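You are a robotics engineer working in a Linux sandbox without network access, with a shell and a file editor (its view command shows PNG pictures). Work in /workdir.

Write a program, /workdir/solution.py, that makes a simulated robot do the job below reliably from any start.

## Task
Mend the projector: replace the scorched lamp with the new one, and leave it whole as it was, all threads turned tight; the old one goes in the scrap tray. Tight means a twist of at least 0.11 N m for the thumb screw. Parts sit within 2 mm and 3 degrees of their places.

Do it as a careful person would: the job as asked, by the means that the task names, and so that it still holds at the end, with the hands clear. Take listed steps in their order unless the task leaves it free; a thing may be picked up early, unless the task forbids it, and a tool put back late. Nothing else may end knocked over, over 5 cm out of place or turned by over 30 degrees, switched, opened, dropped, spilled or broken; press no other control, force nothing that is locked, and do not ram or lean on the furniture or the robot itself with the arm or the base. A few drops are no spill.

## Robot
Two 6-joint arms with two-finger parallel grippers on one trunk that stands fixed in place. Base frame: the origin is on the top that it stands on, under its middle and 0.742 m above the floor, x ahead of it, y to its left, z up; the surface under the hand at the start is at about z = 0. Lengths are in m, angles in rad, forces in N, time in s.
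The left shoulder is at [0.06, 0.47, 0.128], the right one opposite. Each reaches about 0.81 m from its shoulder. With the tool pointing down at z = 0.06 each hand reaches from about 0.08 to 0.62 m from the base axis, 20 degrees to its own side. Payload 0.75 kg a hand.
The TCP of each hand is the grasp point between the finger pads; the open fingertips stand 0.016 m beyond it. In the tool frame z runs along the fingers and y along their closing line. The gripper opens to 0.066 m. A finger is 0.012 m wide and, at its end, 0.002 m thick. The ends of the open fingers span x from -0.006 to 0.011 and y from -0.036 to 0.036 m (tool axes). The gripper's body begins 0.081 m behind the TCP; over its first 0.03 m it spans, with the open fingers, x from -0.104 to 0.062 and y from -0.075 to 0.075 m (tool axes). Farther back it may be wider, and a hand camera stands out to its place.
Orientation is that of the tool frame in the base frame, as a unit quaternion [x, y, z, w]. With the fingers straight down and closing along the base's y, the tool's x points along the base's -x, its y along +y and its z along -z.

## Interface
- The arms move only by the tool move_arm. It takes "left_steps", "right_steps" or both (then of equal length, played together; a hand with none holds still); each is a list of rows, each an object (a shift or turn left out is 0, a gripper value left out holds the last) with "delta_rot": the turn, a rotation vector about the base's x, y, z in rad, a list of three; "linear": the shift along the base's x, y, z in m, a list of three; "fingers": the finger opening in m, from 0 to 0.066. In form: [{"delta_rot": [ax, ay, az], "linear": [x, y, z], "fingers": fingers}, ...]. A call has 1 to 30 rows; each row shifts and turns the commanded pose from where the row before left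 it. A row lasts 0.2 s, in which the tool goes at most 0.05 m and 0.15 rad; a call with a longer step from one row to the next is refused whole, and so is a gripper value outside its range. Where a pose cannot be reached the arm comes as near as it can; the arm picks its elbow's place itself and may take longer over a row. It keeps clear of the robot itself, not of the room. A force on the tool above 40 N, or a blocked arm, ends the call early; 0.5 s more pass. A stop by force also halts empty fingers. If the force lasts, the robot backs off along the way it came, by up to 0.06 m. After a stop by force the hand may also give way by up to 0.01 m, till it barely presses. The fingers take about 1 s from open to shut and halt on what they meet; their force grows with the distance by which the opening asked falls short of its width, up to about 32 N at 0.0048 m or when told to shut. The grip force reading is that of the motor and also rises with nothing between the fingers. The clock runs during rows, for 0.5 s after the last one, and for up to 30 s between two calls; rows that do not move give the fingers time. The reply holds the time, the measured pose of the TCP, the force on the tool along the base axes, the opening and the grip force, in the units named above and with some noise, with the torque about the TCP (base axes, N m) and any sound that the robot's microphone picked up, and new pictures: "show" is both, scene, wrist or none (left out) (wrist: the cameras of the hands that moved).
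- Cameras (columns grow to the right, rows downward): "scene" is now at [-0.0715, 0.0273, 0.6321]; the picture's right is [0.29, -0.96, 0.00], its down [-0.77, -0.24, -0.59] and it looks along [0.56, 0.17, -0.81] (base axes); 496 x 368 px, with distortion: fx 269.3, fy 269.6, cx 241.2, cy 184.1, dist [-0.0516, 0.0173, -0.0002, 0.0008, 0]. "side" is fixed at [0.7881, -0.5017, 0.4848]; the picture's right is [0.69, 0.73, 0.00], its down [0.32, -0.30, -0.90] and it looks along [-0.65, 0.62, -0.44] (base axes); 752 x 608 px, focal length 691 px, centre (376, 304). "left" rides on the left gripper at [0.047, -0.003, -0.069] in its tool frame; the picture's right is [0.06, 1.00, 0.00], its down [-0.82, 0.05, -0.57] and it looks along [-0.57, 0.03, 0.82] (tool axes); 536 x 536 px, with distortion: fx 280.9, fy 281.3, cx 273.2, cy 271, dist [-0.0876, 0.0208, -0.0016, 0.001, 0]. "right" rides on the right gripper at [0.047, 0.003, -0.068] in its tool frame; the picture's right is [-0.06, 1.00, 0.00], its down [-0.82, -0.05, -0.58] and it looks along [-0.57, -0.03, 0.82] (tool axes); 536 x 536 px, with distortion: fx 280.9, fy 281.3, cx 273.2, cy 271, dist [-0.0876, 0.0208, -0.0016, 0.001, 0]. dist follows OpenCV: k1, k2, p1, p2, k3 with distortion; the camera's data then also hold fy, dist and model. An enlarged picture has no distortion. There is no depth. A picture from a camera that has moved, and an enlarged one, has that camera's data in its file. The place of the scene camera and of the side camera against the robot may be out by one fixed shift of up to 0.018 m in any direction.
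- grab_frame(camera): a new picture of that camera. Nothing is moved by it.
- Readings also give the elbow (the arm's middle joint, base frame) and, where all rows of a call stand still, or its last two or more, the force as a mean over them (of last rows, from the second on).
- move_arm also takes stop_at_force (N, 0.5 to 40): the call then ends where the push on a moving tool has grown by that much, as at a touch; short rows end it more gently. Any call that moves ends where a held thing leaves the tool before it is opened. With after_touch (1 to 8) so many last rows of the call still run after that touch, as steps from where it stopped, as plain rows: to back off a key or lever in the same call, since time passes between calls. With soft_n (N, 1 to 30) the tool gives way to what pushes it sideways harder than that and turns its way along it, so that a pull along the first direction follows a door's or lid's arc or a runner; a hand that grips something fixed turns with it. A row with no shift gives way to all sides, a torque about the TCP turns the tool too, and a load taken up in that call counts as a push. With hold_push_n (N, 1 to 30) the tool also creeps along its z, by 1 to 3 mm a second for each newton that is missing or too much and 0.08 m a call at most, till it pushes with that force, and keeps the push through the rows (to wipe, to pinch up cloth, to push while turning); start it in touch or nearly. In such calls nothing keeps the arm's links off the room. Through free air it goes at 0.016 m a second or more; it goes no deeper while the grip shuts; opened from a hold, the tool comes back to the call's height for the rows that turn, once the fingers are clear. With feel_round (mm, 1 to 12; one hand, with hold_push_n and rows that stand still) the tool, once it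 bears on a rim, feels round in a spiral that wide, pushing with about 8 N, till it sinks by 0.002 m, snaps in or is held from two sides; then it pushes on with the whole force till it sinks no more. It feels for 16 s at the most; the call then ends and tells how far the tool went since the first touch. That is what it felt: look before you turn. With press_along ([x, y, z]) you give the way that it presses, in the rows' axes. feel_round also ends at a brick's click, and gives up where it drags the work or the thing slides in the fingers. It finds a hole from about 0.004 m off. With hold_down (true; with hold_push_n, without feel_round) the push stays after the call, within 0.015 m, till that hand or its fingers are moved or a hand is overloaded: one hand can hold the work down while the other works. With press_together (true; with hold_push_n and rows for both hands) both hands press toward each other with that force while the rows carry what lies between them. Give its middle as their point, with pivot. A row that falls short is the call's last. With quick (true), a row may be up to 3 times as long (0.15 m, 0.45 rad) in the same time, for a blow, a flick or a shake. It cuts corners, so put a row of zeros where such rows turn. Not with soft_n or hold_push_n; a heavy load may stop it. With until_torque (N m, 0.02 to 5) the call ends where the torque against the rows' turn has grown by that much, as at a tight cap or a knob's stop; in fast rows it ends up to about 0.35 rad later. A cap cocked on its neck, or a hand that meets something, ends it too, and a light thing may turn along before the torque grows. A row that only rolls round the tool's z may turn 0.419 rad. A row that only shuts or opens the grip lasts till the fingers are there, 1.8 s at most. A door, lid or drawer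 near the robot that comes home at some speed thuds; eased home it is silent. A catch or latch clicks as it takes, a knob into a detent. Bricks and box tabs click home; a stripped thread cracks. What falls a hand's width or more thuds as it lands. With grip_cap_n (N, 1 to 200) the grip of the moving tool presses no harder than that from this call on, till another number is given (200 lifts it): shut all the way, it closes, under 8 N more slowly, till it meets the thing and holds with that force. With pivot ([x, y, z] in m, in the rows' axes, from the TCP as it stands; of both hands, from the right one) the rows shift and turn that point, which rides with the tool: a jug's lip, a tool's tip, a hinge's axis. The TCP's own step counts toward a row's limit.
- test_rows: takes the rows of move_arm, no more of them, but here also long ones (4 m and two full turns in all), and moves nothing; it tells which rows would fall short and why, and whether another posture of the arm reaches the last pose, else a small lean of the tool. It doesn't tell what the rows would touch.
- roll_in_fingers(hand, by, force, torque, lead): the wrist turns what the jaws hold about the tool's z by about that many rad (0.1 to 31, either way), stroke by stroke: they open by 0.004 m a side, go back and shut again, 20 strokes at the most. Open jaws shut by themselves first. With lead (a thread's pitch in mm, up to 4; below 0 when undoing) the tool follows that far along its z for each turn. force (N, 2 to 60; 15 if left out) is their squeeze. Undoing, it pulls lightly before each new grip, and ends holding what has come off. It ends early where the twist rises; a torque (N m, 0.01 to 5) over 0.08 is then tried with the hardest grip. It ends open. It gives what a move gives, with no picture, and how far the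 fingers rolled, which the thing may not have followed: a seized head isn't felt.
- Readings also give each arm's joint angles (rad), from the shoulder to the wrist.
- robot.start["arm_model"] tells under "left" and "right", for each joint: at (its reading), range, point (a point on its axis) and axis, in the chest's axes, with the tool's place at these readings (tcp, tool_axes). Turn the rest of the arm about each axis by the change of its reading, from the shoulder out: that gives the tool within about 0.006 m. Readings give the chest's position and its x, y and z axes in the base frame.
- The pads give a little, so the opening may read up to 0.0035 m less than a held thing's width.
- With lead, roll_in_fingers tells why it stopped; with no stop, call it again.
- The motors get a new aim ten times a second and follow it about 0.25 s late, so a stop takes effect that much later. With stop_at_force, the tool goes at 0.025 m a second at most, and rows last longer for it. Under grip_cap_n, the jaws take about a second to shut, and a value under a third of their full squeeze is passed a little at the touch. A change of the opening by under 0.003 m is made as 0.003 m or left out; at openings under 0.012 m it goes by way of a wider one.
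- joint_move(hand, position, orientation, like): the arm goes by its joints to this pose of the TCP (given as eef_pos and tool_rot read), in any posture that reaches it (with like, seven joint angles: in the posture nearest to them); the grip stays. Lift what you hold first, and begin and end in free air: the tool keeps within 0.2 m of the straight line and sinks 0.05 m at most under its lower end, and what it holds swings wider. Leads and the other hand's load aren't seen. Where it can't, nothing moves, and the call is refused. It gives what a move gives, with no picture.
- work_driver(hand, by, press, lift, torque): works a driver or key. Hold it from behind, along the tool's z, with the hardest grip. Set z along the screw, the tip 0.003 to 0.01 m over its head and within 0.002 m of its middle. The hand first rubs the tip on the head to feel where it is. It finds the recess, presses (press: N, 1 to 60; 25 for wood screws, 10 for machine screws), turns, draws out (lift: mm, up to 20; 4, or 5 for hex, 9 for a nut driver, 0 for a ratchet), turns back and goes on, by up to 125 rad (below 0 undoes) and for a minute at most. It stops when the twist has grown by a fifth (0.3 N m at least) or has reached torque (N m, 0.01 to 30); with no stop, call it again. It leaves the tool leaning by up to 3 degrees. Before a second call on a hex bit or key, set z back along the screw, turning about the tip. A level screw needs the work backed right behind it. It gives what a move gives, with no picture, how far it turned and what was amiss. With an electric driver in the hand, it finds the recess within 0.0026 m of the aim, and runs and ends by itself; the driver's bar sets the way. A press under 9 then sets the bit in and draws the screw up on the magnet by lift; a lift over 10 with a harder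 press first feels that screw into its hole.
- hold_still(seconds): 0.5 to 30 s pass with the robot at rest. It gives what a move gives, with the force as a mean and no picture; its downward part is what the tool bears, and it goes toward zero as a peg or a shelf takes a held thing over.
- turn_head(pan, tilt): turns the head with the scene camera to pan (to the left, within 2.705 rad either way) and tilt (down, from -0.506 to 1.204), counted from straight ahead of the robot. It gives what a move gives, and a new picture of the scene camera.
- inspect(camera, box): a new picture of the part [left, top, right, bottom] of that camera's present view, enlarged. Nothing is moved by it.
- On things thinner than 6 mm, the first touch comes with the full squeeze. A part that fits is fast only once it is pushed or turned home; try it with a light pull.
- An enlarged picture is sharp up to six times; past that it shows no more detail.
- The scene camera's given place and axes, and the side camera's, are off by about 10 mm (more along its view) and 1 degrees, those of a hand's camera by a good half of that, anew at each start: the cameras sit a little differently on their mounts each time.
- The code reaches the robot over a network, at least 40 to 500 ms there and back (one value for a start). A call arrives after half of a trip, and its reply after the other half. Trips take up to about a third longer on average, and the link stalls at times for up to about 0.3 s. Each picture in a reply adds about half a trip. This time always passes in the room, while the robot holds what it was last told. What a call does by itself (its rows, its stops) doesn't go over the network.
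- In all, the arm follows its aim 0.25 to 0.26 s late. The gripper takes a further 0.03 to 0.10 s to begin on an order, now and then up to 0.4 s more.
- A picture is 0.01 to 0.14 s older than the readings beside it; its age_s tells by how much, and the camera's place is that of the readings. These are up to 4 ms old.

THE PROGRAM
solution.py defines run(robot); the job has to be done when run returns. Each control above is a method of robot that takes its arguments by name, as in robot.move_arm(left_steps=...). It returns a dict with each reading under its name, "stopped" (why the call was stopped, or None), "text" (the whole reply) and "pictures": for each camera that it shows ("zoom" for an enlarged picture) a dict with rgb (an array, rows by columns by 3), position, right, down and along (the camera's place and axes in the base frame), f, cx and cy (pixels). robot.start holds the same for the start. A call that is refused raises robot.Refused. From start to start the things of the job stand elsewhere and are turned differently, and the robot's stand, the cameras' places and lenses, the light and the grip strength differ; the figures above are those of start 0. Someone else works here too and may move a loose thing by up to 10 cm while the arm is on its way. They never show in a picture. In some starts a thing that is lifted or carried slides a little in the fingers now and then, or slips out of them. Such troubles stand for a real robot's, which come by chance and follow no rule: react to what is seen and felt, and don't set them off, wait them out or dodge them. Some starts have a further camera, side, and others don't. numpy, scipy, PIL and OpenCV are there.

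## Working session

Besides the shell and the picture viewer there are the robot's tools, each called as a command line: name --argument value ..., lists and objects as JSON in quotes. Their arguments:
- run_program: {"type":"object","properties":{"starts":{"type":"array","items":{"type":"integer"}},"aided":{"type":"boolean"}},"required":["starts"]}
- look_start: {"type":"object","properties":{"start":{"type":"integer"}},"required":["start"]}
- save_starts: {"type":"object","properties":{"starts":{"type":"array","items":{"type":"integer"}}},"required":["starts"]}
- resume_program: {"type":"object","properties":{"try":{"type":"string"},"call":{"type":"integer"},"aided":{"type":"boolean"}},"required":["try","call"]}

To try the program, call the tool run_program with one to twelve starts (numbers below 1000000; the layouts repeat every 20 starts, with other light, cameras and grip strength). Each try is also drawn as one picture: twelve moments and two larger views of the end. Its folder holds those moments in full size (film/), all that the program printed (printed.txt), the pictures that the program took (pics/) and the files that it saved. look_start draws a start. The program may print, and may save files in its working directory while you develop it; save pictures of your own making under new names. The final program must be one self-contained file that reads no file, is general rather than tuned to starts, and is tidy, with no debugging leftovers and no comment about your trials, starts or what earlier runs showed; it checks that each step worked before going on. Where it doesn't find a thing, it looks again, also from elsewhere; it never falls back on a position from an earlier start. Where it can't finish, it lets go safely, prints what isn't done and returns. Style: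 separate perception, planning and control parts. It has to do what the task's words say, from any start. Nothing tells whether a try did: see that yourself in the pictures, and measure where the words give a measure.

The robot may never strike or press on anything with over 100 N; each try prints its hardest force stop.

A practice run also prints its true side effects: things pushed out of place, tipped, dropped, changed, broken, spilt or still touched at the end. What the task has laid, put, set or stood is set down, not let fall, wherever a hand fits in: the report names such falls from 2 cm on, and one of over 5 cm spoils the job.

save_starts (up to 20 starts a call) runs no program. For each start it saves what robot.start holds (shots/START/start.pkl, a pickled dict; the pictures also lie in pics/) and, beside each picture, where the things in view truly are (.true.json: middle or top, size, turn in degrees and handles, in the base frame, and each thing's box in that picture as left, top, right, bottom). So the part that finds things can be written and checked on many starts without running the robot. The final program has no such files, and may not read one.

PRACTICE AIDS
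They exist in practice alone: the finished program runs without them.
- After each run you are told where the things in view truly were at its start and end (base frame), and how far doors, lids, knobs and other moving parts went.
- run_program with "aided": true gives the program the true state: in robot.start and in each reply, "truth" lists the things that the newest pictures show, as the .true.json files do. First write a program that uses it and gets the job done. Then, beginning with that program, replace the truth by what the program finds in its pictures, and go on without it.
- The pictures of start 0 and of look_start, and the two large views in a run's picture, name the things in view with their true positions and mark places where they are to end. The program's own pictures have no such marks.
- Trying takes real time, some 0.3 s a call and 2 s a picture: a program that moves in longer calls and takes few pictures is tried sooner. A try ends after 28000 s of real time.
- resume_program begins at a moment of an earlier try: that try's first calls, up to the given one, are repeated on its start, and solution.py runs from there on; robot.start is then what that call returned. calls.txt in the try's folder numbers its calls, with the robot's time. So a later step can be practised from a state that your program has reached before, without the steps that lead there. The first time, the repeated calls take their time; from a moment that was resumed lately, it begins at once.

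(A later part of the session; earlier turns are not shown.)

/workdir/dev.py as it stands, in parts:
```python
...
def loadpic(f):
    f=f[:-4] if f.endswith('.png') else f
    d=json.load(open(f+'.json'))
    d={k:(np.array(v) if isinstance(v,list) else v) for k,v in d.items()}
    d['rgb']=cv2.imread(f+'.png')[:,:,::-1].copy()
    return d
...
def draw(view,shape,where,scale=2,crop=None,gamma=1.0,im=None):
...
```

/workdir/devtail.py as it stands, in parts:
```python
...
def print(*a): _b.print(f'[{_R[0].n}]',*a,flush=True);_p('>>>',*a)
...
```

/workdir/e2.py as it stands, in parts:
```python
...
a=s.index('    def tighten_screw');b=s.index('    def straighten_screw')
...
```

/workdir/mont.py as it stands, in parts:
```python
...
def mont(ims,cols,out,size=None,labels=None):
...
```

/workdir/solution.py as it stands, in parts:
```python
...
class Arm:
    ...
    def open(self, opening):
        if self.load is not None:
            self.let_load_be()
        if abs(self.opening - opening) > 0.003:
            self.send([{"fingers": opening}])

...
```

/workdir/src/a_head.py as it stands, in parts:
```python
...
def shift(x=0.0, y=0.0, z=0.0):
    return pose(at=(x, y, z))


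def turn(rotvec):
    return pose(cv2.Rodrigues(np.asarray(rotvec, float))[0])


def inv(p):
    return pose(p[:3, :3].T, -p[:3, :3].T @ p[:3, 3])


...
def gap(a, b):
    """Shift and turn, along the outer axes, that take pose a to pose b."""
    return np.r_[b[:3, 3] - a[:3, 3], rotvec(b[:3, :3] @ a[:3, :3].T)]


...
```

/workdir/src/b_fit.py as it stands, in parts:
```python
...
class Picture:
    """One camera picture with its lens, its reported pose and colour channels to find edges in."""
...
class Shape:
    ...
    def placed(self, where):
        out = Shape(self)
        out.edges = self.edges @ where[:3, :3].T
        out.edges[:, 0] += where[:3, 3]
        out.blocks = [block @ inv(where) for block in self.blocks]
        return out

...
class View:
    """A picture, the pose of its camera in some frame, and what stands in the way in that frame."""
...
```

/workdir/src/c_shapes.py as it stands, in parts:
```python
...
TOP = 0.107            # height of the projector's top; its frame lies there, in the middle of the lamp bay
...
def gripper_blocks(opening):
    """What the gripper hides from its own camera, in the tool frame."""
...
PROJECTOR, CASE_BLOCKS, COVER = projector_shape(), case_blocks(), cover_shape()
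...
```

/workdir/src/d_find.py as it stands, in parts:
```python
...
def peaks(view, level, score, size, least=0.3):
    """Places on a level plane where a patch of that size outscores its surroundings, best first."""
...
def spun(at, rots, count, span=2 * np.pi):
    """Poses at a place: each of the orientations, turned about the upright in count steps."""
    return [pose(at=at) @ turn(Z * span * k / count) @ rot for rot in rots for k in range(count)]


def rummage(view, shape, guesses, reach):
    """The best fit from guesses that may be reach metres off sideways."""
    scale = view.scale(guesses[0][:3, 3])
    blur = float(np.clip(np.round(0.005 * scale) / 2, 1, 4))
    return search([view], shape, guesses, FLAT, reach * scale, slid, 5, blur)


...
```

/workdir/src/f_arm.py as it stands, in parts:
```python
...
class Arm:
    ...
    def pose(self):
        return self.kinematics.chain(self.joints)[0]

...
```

View /workdir/runs/074_start167/film.png

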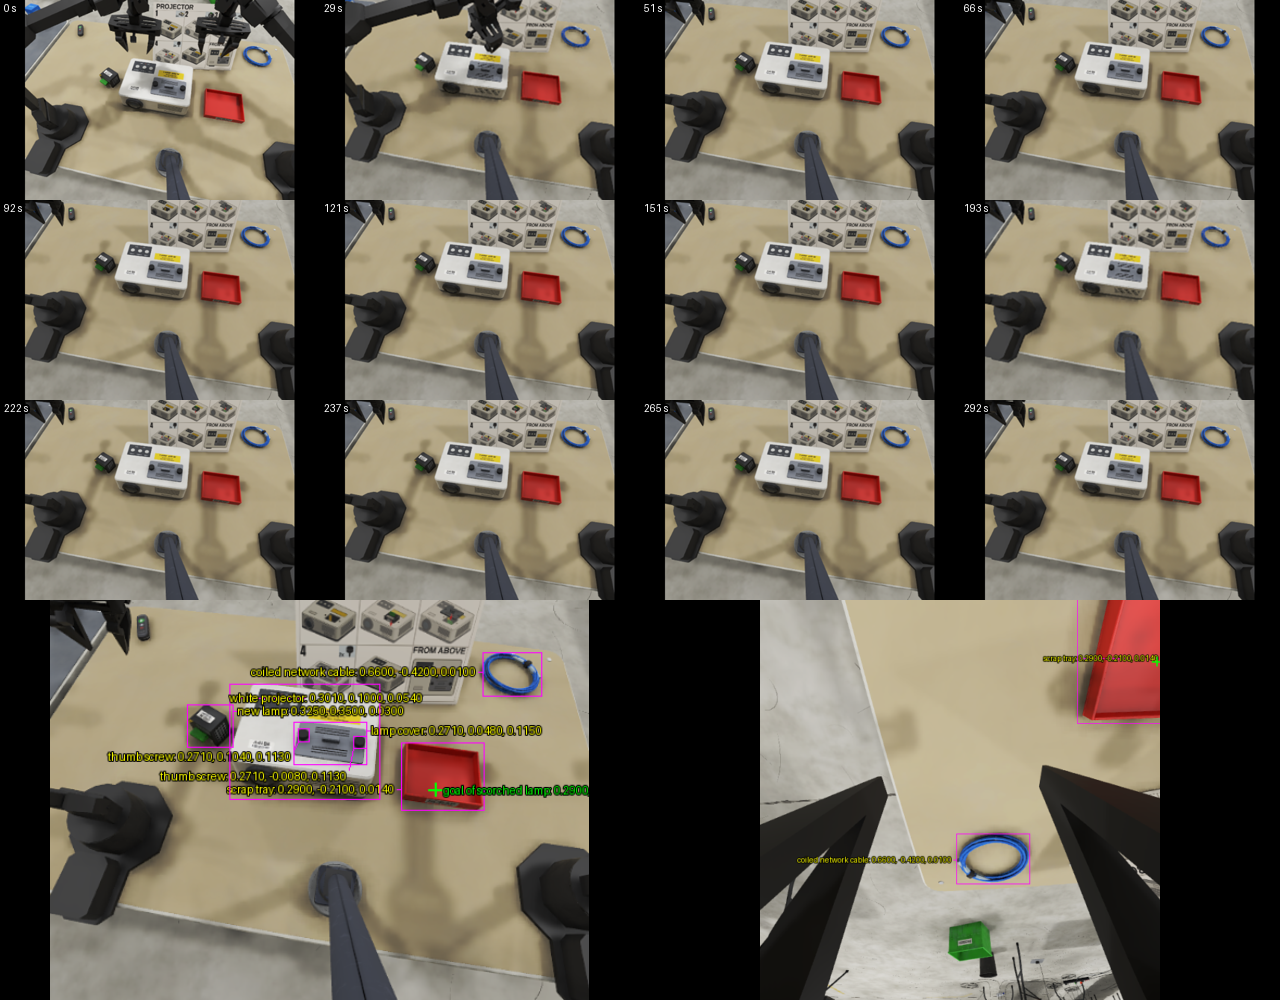

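```bash
cd /workdir && ls runs/074_start167/pics | head -40 && head -30 runs/074_start167/calls.txt | cut -c1-200 && cat src/c_shapes.py src/d_find.py
```

```text
000_left.json
000_left.png
000_right.json
000_right.png
000_scene.json
000_scene.png
000_side.json
000_side.png
004_scene.json
004_scene.png
007_left.json
007_left.png
010_scene.json
010_scene.png
013_left.json
013_left.png
016_scene.json
016_scene.png
017_scene.json
017_scene.png
020_left.json
020_left.png
023_scene.json
023_scene.png
026_left.json
026_left.png
029_scene.json
029_scene.png
030_scene.json
030_scene.png
033_left.json
033_left.png
036_scene.json
036_scene.png
039_left.json
039_left.png
042_scene.json
042_scene.png
043_scene.json
043_scene.png
1 4.3 s move_arm
2 8.9 s move_arm
3 10.2 s turn_head
4 15.8 s move_arm
5 16.0 s grab_frame
6 21.9 s move_arm
7 23.1 s turn_head
8 28.6 s move_arm
9 28.9 s grab_frame
10 34.8 s move_arm
11 36.0 s turn_head
12 37.8 s turn_head
13 43.6 s move_arm
14 43.8 s grab_frame
15 49.7 s move_arm
16 50.9 s turn_head
17 56.6 s move_arm
18 56.8 s grab_frame
19 62.9 s move_arm
20 64.2 s turn_head
21 66.0 s turn_head
22 71.6 s move_arm
23 71.8 s grab_frame
24 77.6 s move_arm
25 78.9 s turn_head
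26 84.7 s move_arm
27 84.9 s grab_frame
28 91.0 s move_arm
29 92.2 s turn_head
30 94.3 s turn_head


# ----------------------------------------------------------------------------------------------
# Perception: the shapes of the fingers and of the job's things
# ----------------------------------------------------------------------------------------------

TOP = 0.107            # height of the projector's top; its frame lies there, in the middle of the lamp bay
TRAY_FLOOR = 0.004
LAMP_HOME = -0.025     # a seated lamp's top against the projector's top
LIP = 0.003            # the cover's lip stands this far below its plate
SCREW_Y = 0.056        # the screws sit this far to either side of the bay's middle
SCREW_HOME = 0.021     # height of a screw's top over the cover's underside when it sits right down
SCREW_HANG = 0.010     # how far its tip then stands out below the cover
SCREW_HEAD = 0.0215    # its head's width
SCREW_NECK = 0.023     # a screw's frame lies on its axis, this far below its top
CASE = (-70, 140, -93, 197)                            # the projector's outline, mm
LAMP_BOX = np.array([[-29.6, -38.8, -56], [29.6, 38.8, 0]]) * MM


def box(x0, x1, y0, y1, z0, z1):
    return block(np.r_[rectangle(x0, x1, y0, y1, z0), rectangle(x0, x1, y0, y1, z1)])


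def finger_edges(opening):
    """The straight edges of both fingers that the hand's camera sees, in the tool frame."""
    parts, faces = [], (unit([1, 0, -1]), np.zeros(3))
    for s in (-1, 1):
        near, far, root, ridge, shoulder = [
            (x, s * (opening / 2 / MM + y), z) for x, y, z in
            [(6.75, 0.1, 16), (-1.75, 0, 15.8), (-25.3, 6.54, -48), (8.44, 2.7, 14), (15.2, 17.56, -20)]]
        parts += [line(near, far, Z, STARK, faces, 0.5, 1.0), line(far, root, -X - s * Y, STARK, faces, 1.5, 1.5),
                  line(ridge, shoulder, X + s * Y + Z, STARK, faces, 1.0)]
    return Shape(*parts)


def gripper_blocks(opening):
    """What the gripper hides from its own camera, in the tool frame."""
    blade = [(-3, -1, 17), (9.5, -1, 17), (9.5, 3.5, 17), (-3, 3.5, 17),
             (-32, 6, -60), (24, 5, -60), (24, 37, -60), (-32, 37, -60)]
    knuckle = [(x, y, z) for x, z in [(20, -38), (27, -50), (27, -75), (-30, -75)] for y in (4, 42)]
    return Shape(box(-104, 25, -80, 80, -100, -75),
                 *[block([(x, s * (opening / 2 / MM + y), z) for x, y, z in corners])
                   for s in (-1, 1) for corners in (blade, knuckle)])


def projector_shape():
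    """The projector's top: its warning label, its key panel and its rounded rim."""
    return Shape(
        patch(rectangle(53.1, 86.9, -54.9, 54.9, 0), BLUE, False, trim=1),
        patch(rectangle(60.1, 119.8, 74.1, 173.6, 0), BLUE, False, trim=1),
        *[patch(circle(88.1, 122.6 + k * 30.7, 1.3, 8.8, 12), BLUE, True, 4) for k in (-1, 0, 1)],
        solid([rectangle(*CASE, -3.5, 15), rectangle(-66.5, 136.5, -89.5, 193.5, 0, 11.5)], BLUE, True, 5))


def lettering_shape():
    """Straight edges of the warning label's big letters; each runs with the yellow to its left."""
    edges = [(75.6, 33.93, 82.5, 33.93), (82.5, 32.32, 77, 32.32), (75.35, 28.6, 75.35, 33.7), (81.5, 22.68, 75.8, 20.61),
             (75.6, 19.22, 82.5, 19.22), (82.5, 11.68, 75.6, 11.68), (82.8, 9.8, 82.8, 6), (77.8, 8.65, 75.6, 8.65),
             (75.3, -7.9, 75.3, -3), (80.5, -20.33, 77.5, -20.33), (75.8, -25.68, 81.5, -24.17), (81.5, -33.93, 75.8, -32.39)]
    return Shape(*[line((x0, y0, 0), (x1, y1, 0), (y0 - y1, x1 - x0, 0), LIGHT, step=1.5) for x0, y0, x1, y1 in edges])


def bay_shape():
    """What the cover hides: the bay's rim and the two brass inserts."""
    rim = rectangle(-30.75, 30.75, -40, 40, 0)
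    return Shape(*[line(a, b, Z - unit(np.cross(Z, b - a)), BLUE, (Z, unit(np.cross(Z, b - a))), 2, 4)
                   for a, b in zip(rim, np.roll(rim, -1, 0))],
                 *[patch(circle(0, s * SCREW_Y / MM, 0.1, 5, 12), BLUE, False) for s in (-1, 1)])


def case_blocks():
    """The projector's body round its bay."""
    x0, x1, y0, y1 = CASE
    return Shape(*[box(*part, -TOP / MM, 0) for part in
                   [(x0, -31, y0, y1), (31, x1, y0, y1), (x0, x1, 40, y1), (x0, x1, y0, -40)]])


def cover_shape():
    """The lamp cover; its frame lies in the middle of the plate's underside."""
    return Shape(
        solid([rectangle(-42, 42, -69.05, 69.05, z, 6.1) for z in (0.1, 2.74)], WARM, False),
        *[patch(rectangle(x - 1.2, x + 1.2, -35, 35, 3.8), LIGHT, False, 4) for x in (-30, -24, -18, 18, 24, 30)],
        box(-6.5, 6.5, -18.5, 18.5, 4, 20.5))


def lamp_marks(tab_channel):
    """A lamp's tab and the marks beside it; its frame lies at the foot of the tab, x away from the lens."""
    tab = [rectangle(-5.9, 5.9, -20.7, 20.7, z, 1.8, 1) for z in (0, 19.3)] + [rectangle(-4, 4, -19, 19, 21.1, 0.7, 1)]
    return Shape(solid(tab, tab_channel, True, 2, skip_foot=True),
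                 patch(rectangle(-27.2, -10.2, -28.75, 28.75, 0.1), LIGHT, True, 2, 0.5),
                 patch(rectangle(11, 27, -33.7, 10, 0.1), BLUE, True, 2, 0.5),
                 patch([(29.7, 16, 0.3), (29.7, 25.3, 0.3), (17.1, 37.9, 0.3), (7.8, 37.9, 0.3)], YELLOW, True, 2, 0.3))


def lamp_shape(tab_channel):
    def ring(z, inset):
        x, y, cut = 29.6 - inset, 38.8 - inset, 13.6 - 0.586 * inset
        return [(x, y - cut, z), (x - cut, y, z), (-x, y, z), (-x, -y, z), (x, -y, z)]

    label = [(29.7, -21.9, -34.5), (29.7, 21.9, -34.5), (29.7, 21.9, -16.5), (29.7, -21.9, -16.5)]
    return Shape(solid([ring(-55.6, 2.6), ring(-52.8, 0), ring(0, 0)], LIGHT, False), lamp_marks(tab_channel),
                 patch(label, STARK, True, 2, 0.5))


PROJECTOR, CASE_BLOCKS, COVER = projector_shape(), case_blocks(), cover_shape()
PROJECTOR_CLOSE_UP = Shape(PROJECTOR, lettering_shape(), bay_shape())
SCREW = solid([circle(0, 0, SCREW_NECK / MM - z, 11.15) for z in (13.1, 2.4)], LIGHT, False)
NEW_LAMP, OLD_LAMP = lamp_shape(GREEN), lamp_shape(RED)
LAMP_FOOT = box(-33, 33, -42, 42, -60, -40)
TRAY = solid([rectangle(-70, 70, -85, 85, z) for z in (0, 28)], RED, True, 4)
TRAY_WALLS = Shape(*[box(*part, 0, 28) for part in
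                     [(-70, -67, -85, 85), (67, 70, -85, 85), (-70, 70, -85, -82), (-70, 70, 82, 85)]])


# ----------------------------------------------------------------------------------------------
# Perception: finding things whose place is not known yet
# ----------------------------------------------------------------------------------------------

LOOSE = np.array([0.03, 0.03, 0.03, 0.1, 0.1, 0.1])     # slack of a fit that may move freely
FLAT = np.array([0.02, 0.02, 0.02, 0.05, 0.05, 0.05])   # slack of a fit near a resting pose


def hand_camera_mount(picture, nominal, opening):
    """The camera's true pose in the tool frame, from how the fingers lie in its picture."""
    def across(view, guess, shift_px):
        return pose(at=guess[:3, 3] + view.camera[:3, :2] @ (shift_px / picture.focal * 0.09))

    guesses = [pose(at=nominal[:3, 2] * depth) for depth in np.arange(-0.021, 0.0211, 0.003)]
    fit = search([View(picture, nominal)], finger_edges(opening), guesses, [0.008, 0.005, 0.008, 0.007, 0.007, 0.007],
                 30, across, prior=np.eye(4))
    return inv(fit.pose) @ nominal, fit


def peaks(view, level, score, size, least=0.3):
    """Places on a level plane where a patch of that size outscores its surroundings, best first."""
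    cell = 0.005
    grid = np.stack(np.meshgrid(np.arange(-0.2, 0.65, cell), np.arange(-0.7, 0.75, cell), [level]), -1)[:, :, 0]
    points = apply(inv(view.camera), grid)
    pixels = view.picture.project(points)
    seen = view.picture.inside(pixels) & (points[..., 2] > 0.6 * np.hypot(points[..., 0], points[..., 1]))
    seen[seen] = ~view.obstacles.hides(grid[seen], view.camera[:3, 3])
    if not seen.any():
        return []
    channels = [view.picture.sample(channel, pixels, 1.0) for channel in CHANNELS]
    values = np.where(seen, score(channels, np.median(channels[LIGHT][seen])), 0).astype(np.float32)
    contrast = ndimage.gaussian_filter(values, 0.3 * size / cell) - 0.7 * ndimage.gaussian_filter(values, size / cell)
    found = (contrast == ndimage.maximum_filter(contrast, int(size / cell))) & (contrast > least)
    return list(grid[found][np.argsort(-contrast[found])])


def is_yellow(channels, usual):
    return channels[YELLOW] > 0.45 * channels[LIGHT] + 10


def is_red(channels, usual):
    return channels[RED] > 0.6 * channels[LIGHT] + 10


def is_dark(channels, usual):
    dark = (channels[LIGHT] < 0.5 * usual) & ~is_red(channels, usual)
    return dark + 2.0 * (channels[GREEN] > 0.8 * channels[LIGHT] + 15)


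def is_bluish(channels, usual):
    blueness = channels[BLUE] / (channels[LIGHT] + 0.1)
    white = np.median(blueness[channels[LIGHT] >= np.percentile(channels[LIGHT], 98)])
    return (blueness > 1.015 * white) & (channels[LIGHT] < usual) & (channels[LIGHT] > 0.35 * usual)


def spun(at, rots, count, span=2 * np.pi):
    """Poses at a place: each of the orientations, turned about the upright in count steps."""
    return [pose(at=at) @ turn(Z * span * k / count) @ rot for rot in rots for k in range(count)]


def rummage(view, shape, guesses, reach):
    """The best fit from guesses that may be reach metres off sideways."""
    scale = view.scale(guesses[0][:3, 3])
    blur = float(np.clip(np.round(0.005 * scale) / 2, 1, 4))
    return search([view], shape, guesses, FLAT, reach * scale, slid, 5, blur)


def shortlist(view, shape, guesses, reach):
    """The likeliest of many rough guesses, slid into place on a blurred picture and each turned a little either way."""
    scale = view.scale(guesses[0][:3, 3])
    best = ranked(view, shape, guesses, reach * scale, slid, max(1.0, float(np.round(0.004 * scale))))[:8]
    return [moved(guess, np.r_[0, 0, 0, 0, 0, yaw]) for guess in best for yaw in (-0.09, 0, 0.09)]


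def track(view, shape, where, reach, slack=FLAT):
    """The fit of a thing that is expected within reach of a pose."""
    near = refine([view], shape, where, slack)
    if near.good(0.8) and near.firmness > 0.5:
        return near
    guesses = [moved(where, np.r_[0, 0, rise, 0, 0, yaw]) for rise in (0, -0.006, 0.006) for yaw in (0, -0.08, 0.08)]
    far = rummage(view, shape, guesses, reach)
    return far if far.merit > 1.1 * near.merit else near


def best_of(fits, count):
    """The first fit that is clearly right, else the best one on which that many edge points agree, else None."""
    best = None
    for fit in fits:
        if fit.good(0.45, count) and (best is None or fit.merit > best.merit):
            best = fit
        if fit.good(0.6, count) and fit.firmness > 0.3:
            break
    return best


def lamp_height(up):
    """Height of a resting lamp's frame over its support, if its own axis up points upward."""
    return -np.min(LAMP_BOX @ up)


def lamp_rest(up):
    """The pose of a lamp that rests with its own axis up pointing upward, its body's middle over the origin."""
    rest = shift(z=lamp_height(up)) @ upended(up)
    return shift(*-apply(rest, LAMP_BOX.mean(0))[:2]) @ rest


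def hanging(side):
    """The pose of a screw that sits right down in its hole, in the cover's frame."""
    return shift(0, side * SCREW_Y, SCREW_HOME - SCREW_NECK)


def screw_rests(cover, side):
    """Poses of a screw in a hole of the cover: upright at several heights, or tipped to any side."""
    hole = cover @ shift(0, side * SCREW_Y, 0.0027)
    tipped = [turn(X * 0.54) @ shift(z=0.002)]
    return [hole @ shift(z=z) for z in (-0.0047, 0, 0.0053)] + [hole @ rest for rest in spun((0, 0, 0), tipped, 16)]


def upward_axis(thing):
    """The thing's own axis that points most nearly upward."""
    return max([X, -X, Y, -Y, Z, -Z], key=lambda axis: (thing[:3, :3] @ axis)[2])


def levelled(where, height):
    """A pose with its small tilt taken out, at that height."""
    rot = upended(where[:3, :3] @ upward_axis(where))[:3, :3] @ where[:3, :3]
    return pose(rot, np.r_[where[:2, 3], height])


def grounded(view, where, height):
    """A pose seen from afar, levelled and moved along its line of sight to that height."""
    return pose(levelled(where, height)[:3, :3], view.on_level(view.pixels(where[:3, 3]), height)[0])


def over_case(projector, point, margin=0.0):
    """Whether a point lies over the projector."""
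    x, y, _ = apply(inv(projector), point) / MM
    return CASE[0] - margin / MM < x < CASE[1] + margin / MM and CASE[2] - margin / MM < y < CASE[3] + margin / MM


def spots_on_supports(view, projector, rise, score, size):
    """Likely places of a thing of that height on the projector or the table, at the height of the support."""
    on_top = [spot for spot in peaks(view, TOP + rise, score, size, 0.15) if over_case(projector, spot, 0.02)]
    on_table = [spot for spot in peaks(view, rise, score, size, 0.15) if not over_case(projector, spot, -0.02)]
    return [spot - rise * Z for spot in on_table[:5] + on_top[:3]]


def find_projector(view):
    """The projector's pose in a view, or None."""
    fit = best_of((rummage(view, PROJECTOR, spun(spot, [shift(-0.07)], 48), 0.02)
                   for spot in peaks(view, TOP, is_yellow, 0.05, 0.15)[:5]), 150)
    return fit and grounded(view, fit.pose, TOP)


def find_tray(view):
    """The tray's pose in a view, or None."""
    fit = best_of((rummage(view, TRAY, spun(spot * [1, 1, 0], [np.eye(4)], 18, np.pi), 0.05)
                   for spot in peaks(view, 0.015, is_red, 0.12, 0.15)[:3]), 50)
    return fit and grounded(view, fit.pose, 0.0)


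def find_cover(view, closer, projector, before):
    """The cover's pose in a view, or None; as both its ends look alike, it is taken to have turned little."""
    nearby = before[:3, 3] * [1, 1, 0] + rectangle(-35, 35, -35, 35, 0) * MM
    spots = spots_on_supports(view, projector, LIP, is_bluish, 0.09)
    spots += [spot + TOP * Z * over_case(projector, spot) for spot in nearby]
    fit = best_of((rummage(closer(view, spot, 0.11), COVER, spun(spot + LIP * Z, [np.eye(4)], 24, np.pi), 0.04)
                   for spot in spots), 100)
    if fit is None:
        return None
    where = fit.pose @ turn(Z * np.pi * (fit.pose[:3, 0] @ before[:3, 0] < 0))
    return grounded(view, where, LIP + TOP * (where[2, 3] > TOP / 2))


def right_way_round(view, shape, fit, lead=1.0):
    """A lamp's fit, or its twin turned about the tab if that leads by a factor; the outline alone suits both."""
    twin = refine([view], shape, fit.pose @ turn(Z * np.pi), FLAT)
    return twin if twin.merit > lead * fit.merit else fit


def find_lamp(view, closer, projector, shape):
    """The pose of a lamp that rests on the table or the projector, or None; closer gives a better view round a point."""
    def fit_at(spot):
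        near = closer(view, spot + 0.035 * Z, 0.095)
        fits = [rummage(near, shape, shortlist(near, shape, spun(spot, [rest], 24), 0.055), 0.016) for rest in rests]
        return right_way_round(near, shape, max(fits, key=lambda fit: fit.merit))

    rests = [lamp_rest(up) for up in (X, Z, -X, Y, -Y)]
    fit = best_of(map(fit_at, spots_on_supports(view, projector, 0.035, is_dark, 0.07)), 150)
    if fit is None:
        return None
    height = lamp_height(upward_axis(fit.pose))
    return grounded(view, fit.pose, height + TOP * (fit.pose[2, 3] - height > TOP / 2))


def find_lamp_in_bay(view, closer, projector, shape):
    """The pose of a lamp at any depth in the bay, or None."""
    guesses = [projector @ shift(z=z) for z in np.arange(LAMP_HOME, 0.06, 0.003)]
    fit = best_of([rummage(closer(view, projector[:3, 3], 0.095), shape, guesses, 0.02)], 120)
    return fit and fit.pose
```

```bash
cd /workdir && cat mont.py | head -30; ls runs/074_start176/pics | grep png | tail -30; cat runs/074_start176/printed.txt
```

```text
import sys,cv2,numpy as np
def mont(ims,cols,out,size=None,labels=None):
    ims=[cv2.imread(i) if isinstance(i,str) else i for i in ims]
    if size is None: size=(ims[0].shape[1],ims[0].shape[0])
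    ims=[cv2.resize(i,size,interpolation=cv2.INTER_AREA if i.shape[1]>size[0] else cv2.INTER_CUBIC) for i in ims]
    if labels:
        for i,l in zip(ims,labels):
            cv2.putText(i,str(l),(4,16),0,0.55,(0,0,0),3);cv2.putText(i,str(l),(4,16),0,0.55,(0,255,255),1)
    while len(ims)%cols: ims.append(np.zeros_like(ims[0]))
    cv2.imwrite(out,np.vstack([np.hstack(ims[i:i+cols]) for i in range(0,len(ims),cols)]))
if __name__=='__main__':
    import os
    out=sys.argv[1];cols=int(sys.argv[2]);w=int(sys.argv[3]);fs=sys.argv[4:]
    im=cv2.imread(fs[0]);mont(fs,cols,out,(w,int(w*im.shape[0]/im.shape[1])),[os.path.basename(f)[:-4] for f in fs])
323_left.png
325_left.png
329_left.png
331_left.png
339_left.png
343_left.png
353_left.png
355_left.png
357_left.png
359_left.png
365_left.png
368_left.png
377_left.png
379_left.png
381_left.png
383_left.png
388_left.png
391_left.png
400_left.png
402_left.png
404_left.png
406_left.png
412_left.png
415_left.png
423_left.png
425_left.png
427_left.png
430_left.png
435_left.png
438_left.png
take the cover off: the cover slipped from the fingers
put the new lamp in: the projector is not where it should be
put the new lamp in: the projector is not where it should be
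put the new lamp in: the projector is not where it should be
put the new lamp in: the projector is not where it should be
put the new lamp in: the projector is not where it should be
Not done: put the new lamp in; put the cover back; tighten the left screw; tighten the right screw; take the hands clear
```

View /workdir/runs/074_start167/pics/007_left.png

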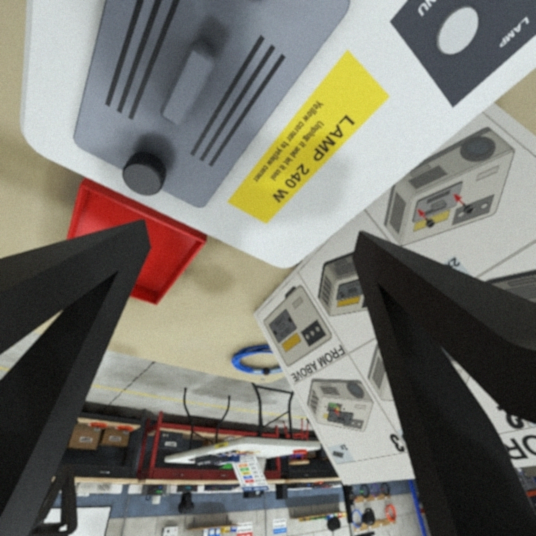

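```bash
cd /workdir && cat > t167.py <<'E'
import sys,json,cv2,numpy as np
from solution import *
def load(p):
    d=json.load(open(p+'.json'));d['rgb']=cv2.imread(p+'.png')[:,:,::-1]
    return d
if __name__=='__main__':
    d=load('runs/074_start167/pics/004_scene');print({k:v for k,v in d.items() if k!='rgb'})
E
python3 t167.py; grep -n "def load" -A12 dev.py | head -40; sed -n 1,30p t160.py
```

```text
{'position': [-0.0827, 0.0118, 0.6187], 'right': [0.1498, -0.9887, 0.0], 'down': [-0.8808, -0.1335, -0.4543], 'along': [0.4492, 0.0681, -0.8908], 'f': 274.9, 'cx': 241.2, 'cy': 184.1, 'fy': 275.2, 'dist': [-0.0516, 0.0173, -0.0002, 0.0008, 0], 'model': 'radial', 'age_s': 0.075}
6:def loadpic(f):
7-    f=f[:-4] if f.endswith('.png') else f
8-    d=json.load(open(f+'.json'))
9-    d={k:(np.array(v) if isinstance(v,list) else v) for k,v in d.items()}
10-    d['rgb']=cv2.imread(f+'.png')[:,:,::-1].copy()
11-    return d
12-def grid(im,x0,y0,res,step=10):
13-    """im: rectified picture, column = x0+u*res (mm), row = y0+v*res"""
14-    im=im.copy();ov=im.copy()
15-    h,w=im.shape[:2]
16-    for k in range(-400,401,step):
17-        u=int(round((k-x0)/res));v=int(round((k-y0)/res))
18-        if 0<=u<w: cv2.line(ov,(u,0),(u,h),(255,0,255),1);cv2.putText(im,str(k),(u+1,10),0,.35,(0,0,255),1);cv2.putText(ov,str(k),(u+1,10),0,.35,(0,0,255),1)
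--
21:def load(*names):
22-    import inspect
23-    g=inspect.stack()[1].frame.f_globals
24-    fs=sorted(glob.glob('/workdir/src/*.py'))
25-    for f in fs:
26-        if not names or os.path.basename(f)[0] in names[0]:
27-            exec(compile(open(f).read(),f,'exec'),g)
28-def draw(view,shape,where,scale=2,crop=None,gamma=1.0,im=None):
29-    idx,px,n=view.outline(shape,where)
30-    if im is None:
31-        im=(255*(view.picture.rgb[:,:,::-1]/255.)**gamma).astype('u1')
32-        im=cv2.resize(im,None,fx=scale,fy=scale,interpolation=cv2.INTER_CUBIC)
33-    if len(idx):
from t_lampfind import *
r=one(160);print(r[:4])
for x in r[4]: print(x[:4],x[4][:3,3].round(3))
kind,f,cam,bl,P,nm,true=D[160];o=Shape();o.blocks=bl
pic=Picture(loadpic(f[0]));v=View(pic,cam@pic.reported,o)
print(np.round(spots_on_supports(v,P,.035,is_dark,.07),3))
```

```bash
cd /workdir && sed -n 28,50p dev.py && cat > t167.py <<'E'
from dev import *
from mont import mont
load()
R='runs/074_start167/pics/'
true=shift(.271,.048,TOP)
ims=[]
for n in ['004_scene','016_scene','017_scene','007_left','013_left']:
    pic=Picture(loadpic(R+n));v=View(pic,pic.reported,gripper_blocks(.066).placed(pic.reported@inv(pose(np.column_stack([[0.06,1,0],[-0.82,0.05,-0.57],[-0.57,0.03,0.82]]),[0.047,-0.003,-0.069]))) if 'left' in n else None)
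    sp=peaks(v,TOP,is_yellow,.05,.15);print(n,np.round(sp,3))
    for s in sp[:5]:
        f=rummage(v,PROJECTOR,spun(s,[shift(-.07)],48),.02)
        print('  fit',round(f.share,2),round(f.count),round(f.firmness,2),np.round(gap(true,f.pose)*[1e3,1e3,1e3,57,57,57],1))
        ims.append(draw(v,PROJECTOR,f.pose,1))
    f=rummage(v,PROJECTOR,[true],.04)
    print('  near truth',round(f.share,2),round(f.count),round(f.firmness,2),np.round(gap(true,f.pose)*[1e3,1e3,1e3,57,57,57],1))
    ims.append(draw(v,PROJECTOR,f.pose,1))
mont(ims,4,'v/a.png',(496,400))
E
python3 t167.py
```

```text
def draw(view,shape,where,scale=2,crop=None,gamma=1.0,im=None):
    idx,px,n=view.outline(shape,where)
    if im is None:
        im=(255*(view.picture.rgb[:,:,::-1]/255.)**gamma).astype('u1')
        im=cv2.resize(im,None,fx=scale,fy=scale,interpolation=cv2.INTER_CUBIC)
    if len(idx):
        m,w=view.offsets(shape.channel[idx],px,n,2)
        for p,mm,ww in zip(px,m,w):
            q=((p+.5)*scale-.5)*8
            cv2.circle(im,(int(q[0]),int(q[1])),8,(0,255,0) if abs(mm)<.8 and ww>.5 else (0,0,255),-1,cv2.LINE_AA,3)
    if crop is not None:
        x0,y0,x1,y1=[int(c*scale) for c in crop];im=im[y0:y1,x0:x1]
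    return im
def bundle(make,params,obs,refine,slack,rounds=4,prior=3.0,reach=2,fixed=()):
    """make(params,ob)->Shape; obs: list of dict(views=[(view,ob_extra)],pose). Returns params."""
    names=[k for k in params if k not in fixed];params=dict(params)
    for it in range(rounds):
        H=np.eye(len(names))/prior**2;b=np.zeros(len(names));cache={};res=[]
        for ob in obs:
            A=[];B=[];M=[];W=[]
            for view,extra in ob['views']:
                if extra not in cache:
                    s0=make(params,extra);D=[]
004_scene [[ 0.395  0.05   0.107]
 [ 0.585 -0.22   0.107]]
  fit 0.95 498 0.88 [ 24.1 -16.8  27.6   0.8  -2.7  -0.3]
  fit 0.37 182 0.14 [ 279.4 -190.9   10.     2.6   -0.8  -80.5]
  near truth 0.95 498 0.88 [ 24.1 -16.8  27.6   0.8  -2.7  -0.3]
016_scene [[ 0.395  0.045  0.107]
 [ 0.585 -0.22   0.107]]
  fit 0.95 498 0.88 [ 24.2 -16.9  27.6   0.8  -2.7  -0.3]
  fit 0.36 179 0.14 [ 277.5 -190.4   11.4    2.4   -0.7  -80.6]
  near truth 0.95 497 0.87 [ 24.1 -16.9  27.6   0.8  -2.7  -0.3]
017_scene [[ 0.395  0.045  0.107]
 [ 0.585 -0.22   0.107]]
  fit 0.95 497 0.87 [ 24.  -16.8  27.8   0.7  -2.7  -0.4]
  fit 0.36 179 0.13 [ 277.8 -190.5   11.2    2.5   -0.7  -80.6]
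  near truth 0.95 498 0.88 [ 24.1 -16.9  27.6   0.8  -2.7  -0.3]
007_left [[ 0.33   0.06   0.107]
 [ 0.48  -0.165  0.107]]
  fit 0.92 274 0.53 [-13.8   3.8  11.1  -0.7   3.8  -4.2]
  fit 0.29 99 0.12 [ 242.9 -157.5   -2.8   -7.9   -0.3 -133.5]
  near truth 0.92 274 0.53 [-13.8   3.8  11.1  -0.7   3.8  -4.2]
013_left [[ 0.33   0.065  0.107]
 [ 0.48  -0.17   0.107]]
  fit 0.91 270 0.47 [-13.9   4.1  10.9  -0.5   3.9  -4.2]
  fit 0.26 93 0.08 [ 237.9 -153.2   -5.   -10.4   -2.  -132.9]
  near truth 0.9 268 0.47 [-13.9   4.1  10.9  -0.5   3.9  -4.2]
```

```bash
cd /workdir && ls runs/074_start176/pics | grep png | tr '\n' ' '; python3 mont.py v/a.png 4 330 $(ls runs/074_start176/pics/*_left.png | tail -42 | head -16)
```

```text
000_left.png 000_right.png 000_scene.png 000_side.png 004_scene.png 007_left.png 009_left.png 012_scene.png 013_zoom.png 014_zoom.png 017_left.png 020_left.png 022_left.png 024_left.png 030_left.png 040_left.png 044_left.png 047_left.png 049_left.png 056_left.png 068_left.png 072_left.png 075_left.png 078_left.png 088_left.png 097_left.png 107_left.png 118_left.png 126_left.png 137_left.png 146_left.png 158_left.png 166_right.png 169_right.png 171_right.png 180_right.png 189_right.png 197_right.png 206_right.png 216_right.png 227_right.png 240_right.png 248_right.png 254_left.png 257_left.png 260_left.png 262_left.png 271_left.png 273_left.png 275_left.png 277_left.png 281_left.png 284_left.png 292_left.png 294_scene.png 296_right.png 298_right.png 301_right.png 303_right.png 305_right.png 312_right.png 313_scene.png 320_right.png 323_left.png 325_left.png 329_left.png 331_left.png 339_left.png 343_left.png 353_left.png 355_left.png 357_left.png 359_left.png 365_left.png 368_left.png 377_left.png 379_left.png 381_left.png 383_left.png 388_left.png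 391_left.png 400_left.png 402_left.png 404_left.png 406_left.png 412_left.png 415_left.png 423_left.png 425_left.png 427_left.png 430_left.png 435_left.png 438_left.png 
```

View /workdir/v/a.png

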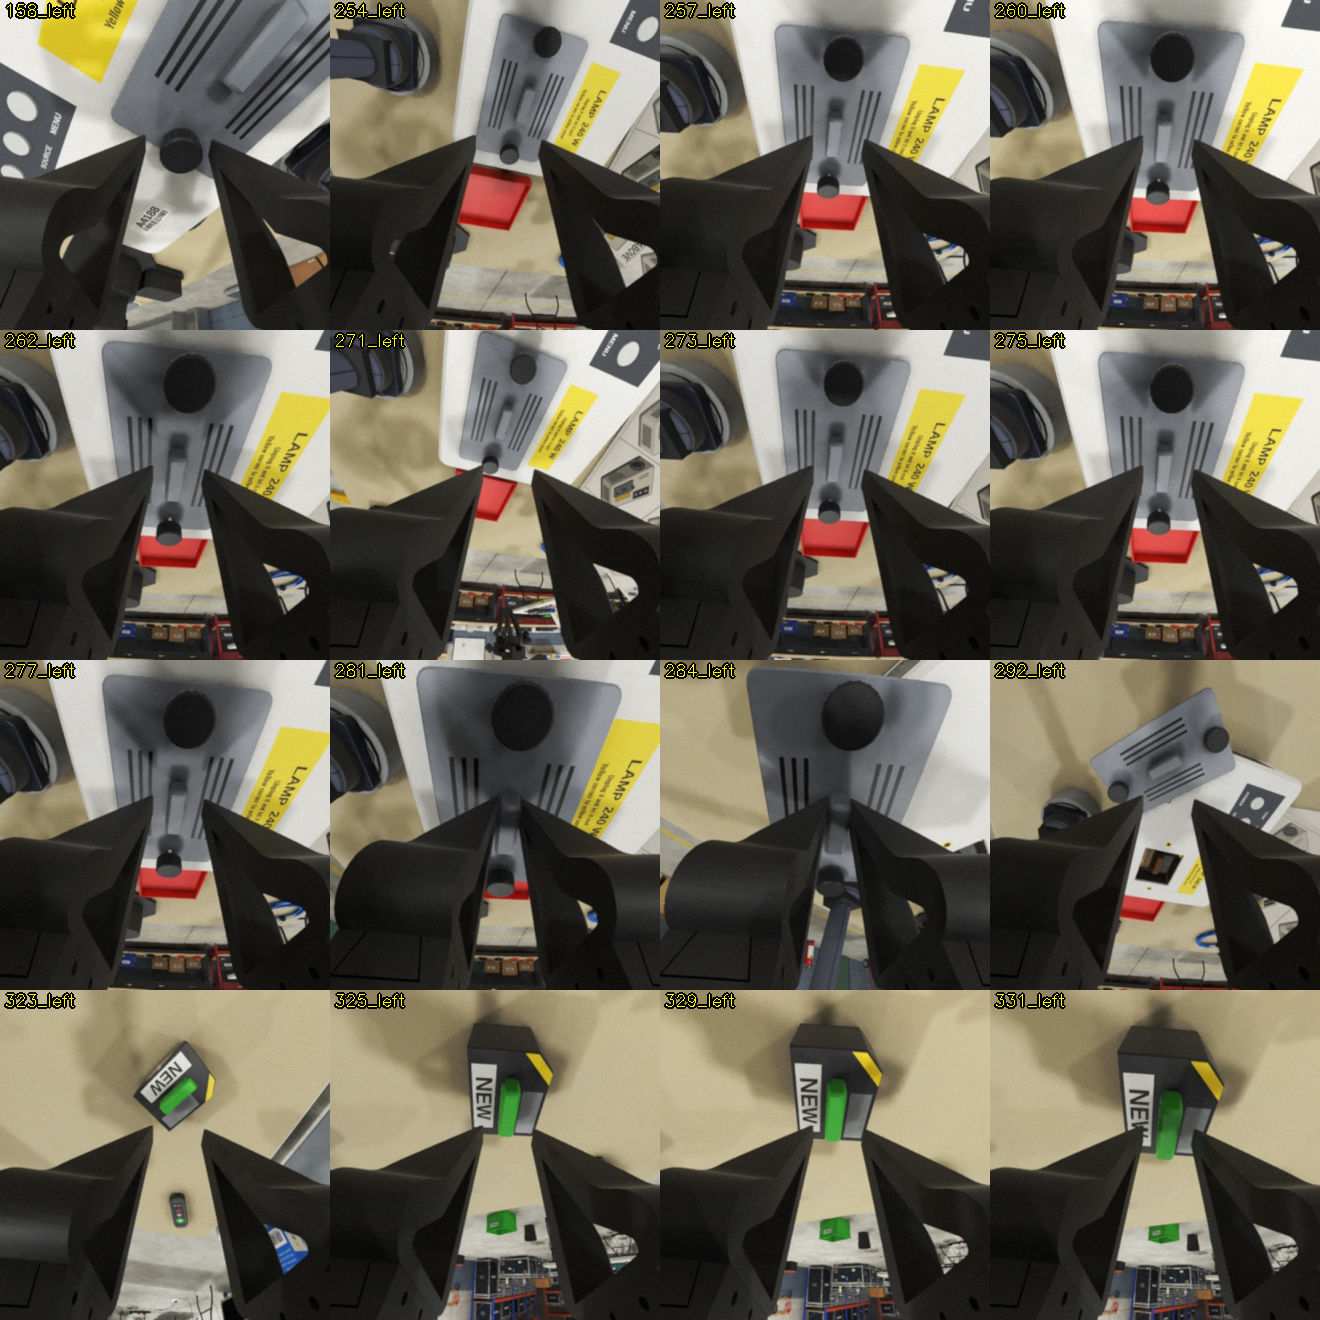

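```bash
cd /workdir && P=runs/074_start176/pics; python3 mont.py v/a.png 3 500 $P/339_left.png $P/365_left.png $P/388_left.png $P/412_left.png $P/435_left.png $P/292_left.png
```

```text
(no output)
```

View /workdir/v/a.png

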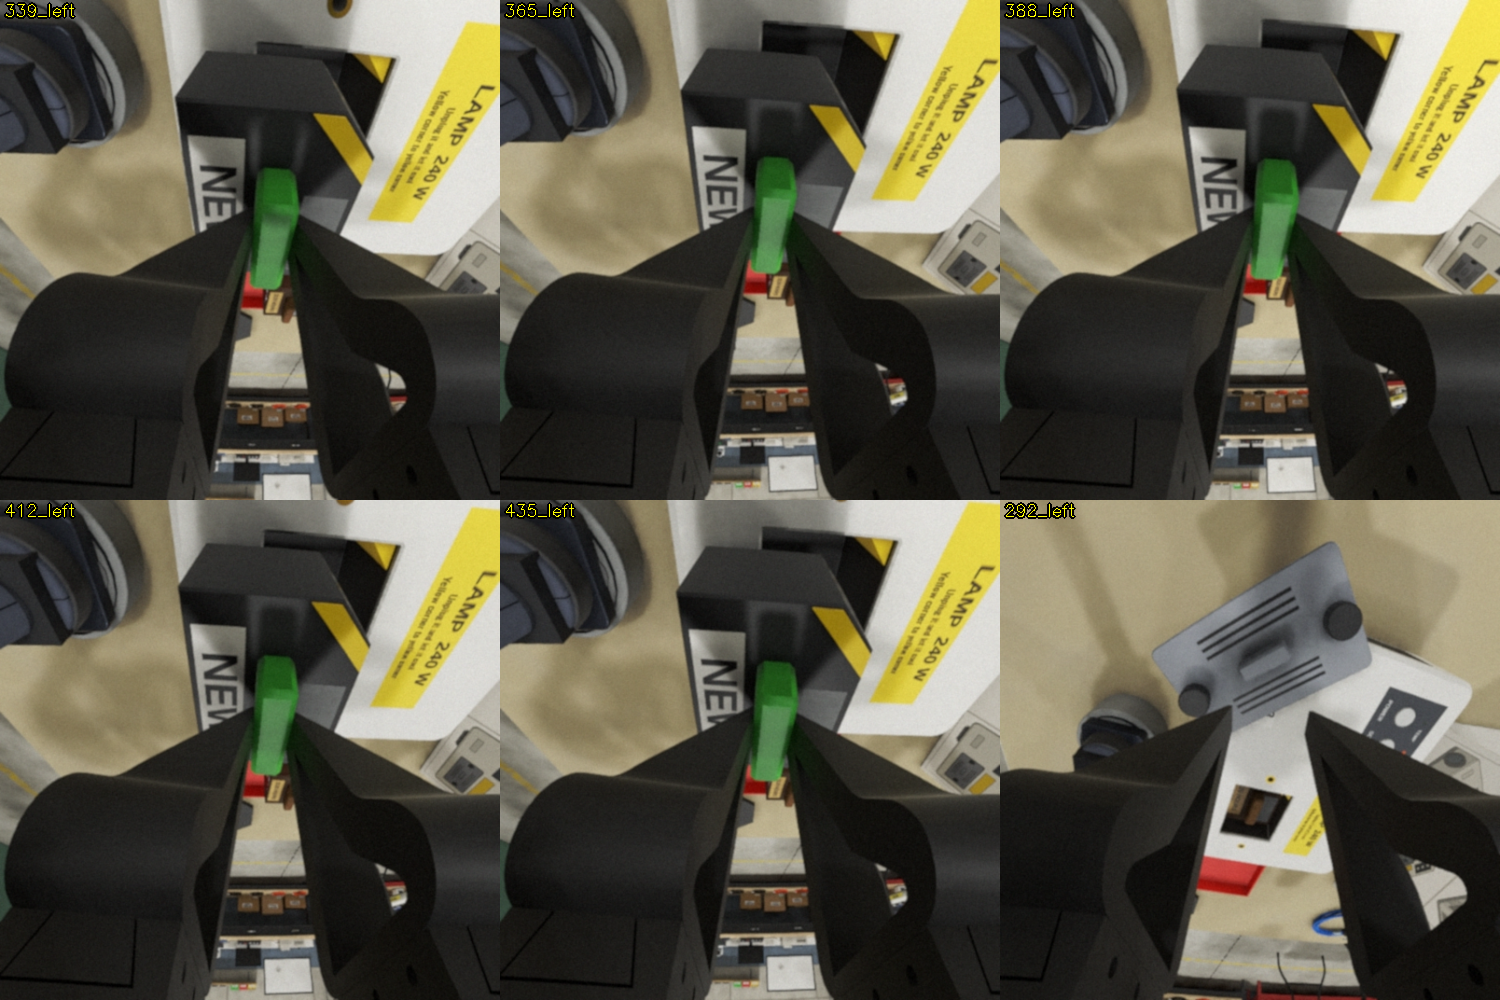

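```bash
cd /workdir && cat > t176.py <<'E'
from dev import *
from mont import mont
load()
R='runs/074_start176/pics/'
true=shift(.171,-.002,TOP)
ims=[]
for n in ['004_scene','294_scene','313_scene','007_left','009_left','166_right','254_left','292_left','296_right','298_right','301_right','303_right','305_right','312_right','320_right','339_left','365_left']:
    pic=Picture(loadpic(R+n));s=1 if 'left' in n else -1
    v=View(pic,pic.reported,gripper_blocks(.03).placed(pic.reported@inv(pose(np.column_stack([[s*0.06,1,0],[-0.82,s*0.05,-0.57],[-0.57,s*0.03,0.82]]),[0.047,-0.003*s,-0.069]))) if 'scene' not in n else None)
    f=rummage(v,PROJECTOR,[true,true@turn(Z*.08),true@turn(-Z*.08)],.04)
    print(n,round(f.share,2),round(f.count),round(f.firmness,2),np.round(gap(true,f.pose)*[1e3,1e3,1e3,57,57,57],1))
    ims.append(draw(v,PROJECTOR,f.pose,1))
mont(ims[1:3]+ims[7:],4,'v/a.png',(380,380))
E
python3 t176.py; sed -n 268,296p runs/074_start176/calls.txt | tr '\n' ';'
```

```text
004_scene 0.95 500 0.9 [ -1.4 -34.1  16.1   0.4  -0.6  -1.2]
294_scene 0.9 471 0.45 [ -1.9 -33.4  17.7  -0.   -0.1  -1.6]
313_scene 0.89 467 0.45 [ -1.3 -33.4  16.6   0.1  -0.3  -1.6]
007_left 0.92 190 0.48 [5.6 8.  0.6 1.7 2.7 2.2]
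009_left 0.95 229 0.81 [6.6 8.8 1.1 2.  2.3 2. ]
166_right 0.97 379 0.76 [-6.5  7.8 11.8  1.6  1.4  0.1]
254_left 0.95 216 0.58 [6.4 9.6 1.5 1.9 2.3 1.9]
292_left 0.75 185 0.08 [11.9 11.6 -6.5  1.3  1.5  1.9]
296_right 0.96 26 0.87 [15.1 35.8  1.4  1.5 -0.9 -0.8]
298_right 0.97 344 0.82 [-5.5  7.2 10.9  1.7  1.4  0.2]
301_right 0.36 49 0.0 [ 4.4 13.7 -1.4  0.2 -0.4 -1.5]
303_right 0.43 50 0.0 [ 5.  18.2  0.3 -0.   0.1 -1.9]
305_right 0.26 33 0.0 [ 22.7  54.9 -20.4   3.1  -5.3   0.1]
312_right 0.39 135 0.25 [ 28.2 214.6 -18.3   7.7   2.2   7.5]
320_right 0.28 92 0.12 [ 14.2 131.3  -1.9   3.4  -2.6  13.2]
339_left 0.84 141 0.07 [6.5 8.3 0.5 1.1 2.6 1.9]
365_left 0.84 143 0.13 [ 8.2  6.  -4.   1.3  1.5  2.1]
268 552.2 s move_arm;269 557.1 s move_arm;270 557.5 s grab_frame;271 559.6 s turn_head;272 562.4 s move_arm;273 564.2 s move_arm;274 565.9 s move_arm;275 567.2 s move_arm;276 569.4 s move_arm;277 571.8 s move_arm;278 572.2 s grab_frame;279 578.1 s move_arm;280 580.9 s move_arm;281 581.4 s grab_frame;282 585.9 s move_arm;283 586.3 s grab_frame;284 588.4 s move_arm;285 589.8 s move_arm;286 590.3 s grab_frame;287 592.4 s move_arm;288 592.9 s grab_frame;289 594.8 s move_arm;290 596.1 s move_arm;291 597.5 s move_arm;292 598.8 s move_arm;293 600.3 s move_arm;294 608.8 s move_arm;295 610.5 s move_arm;296 611.0 s grab_frame;
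```

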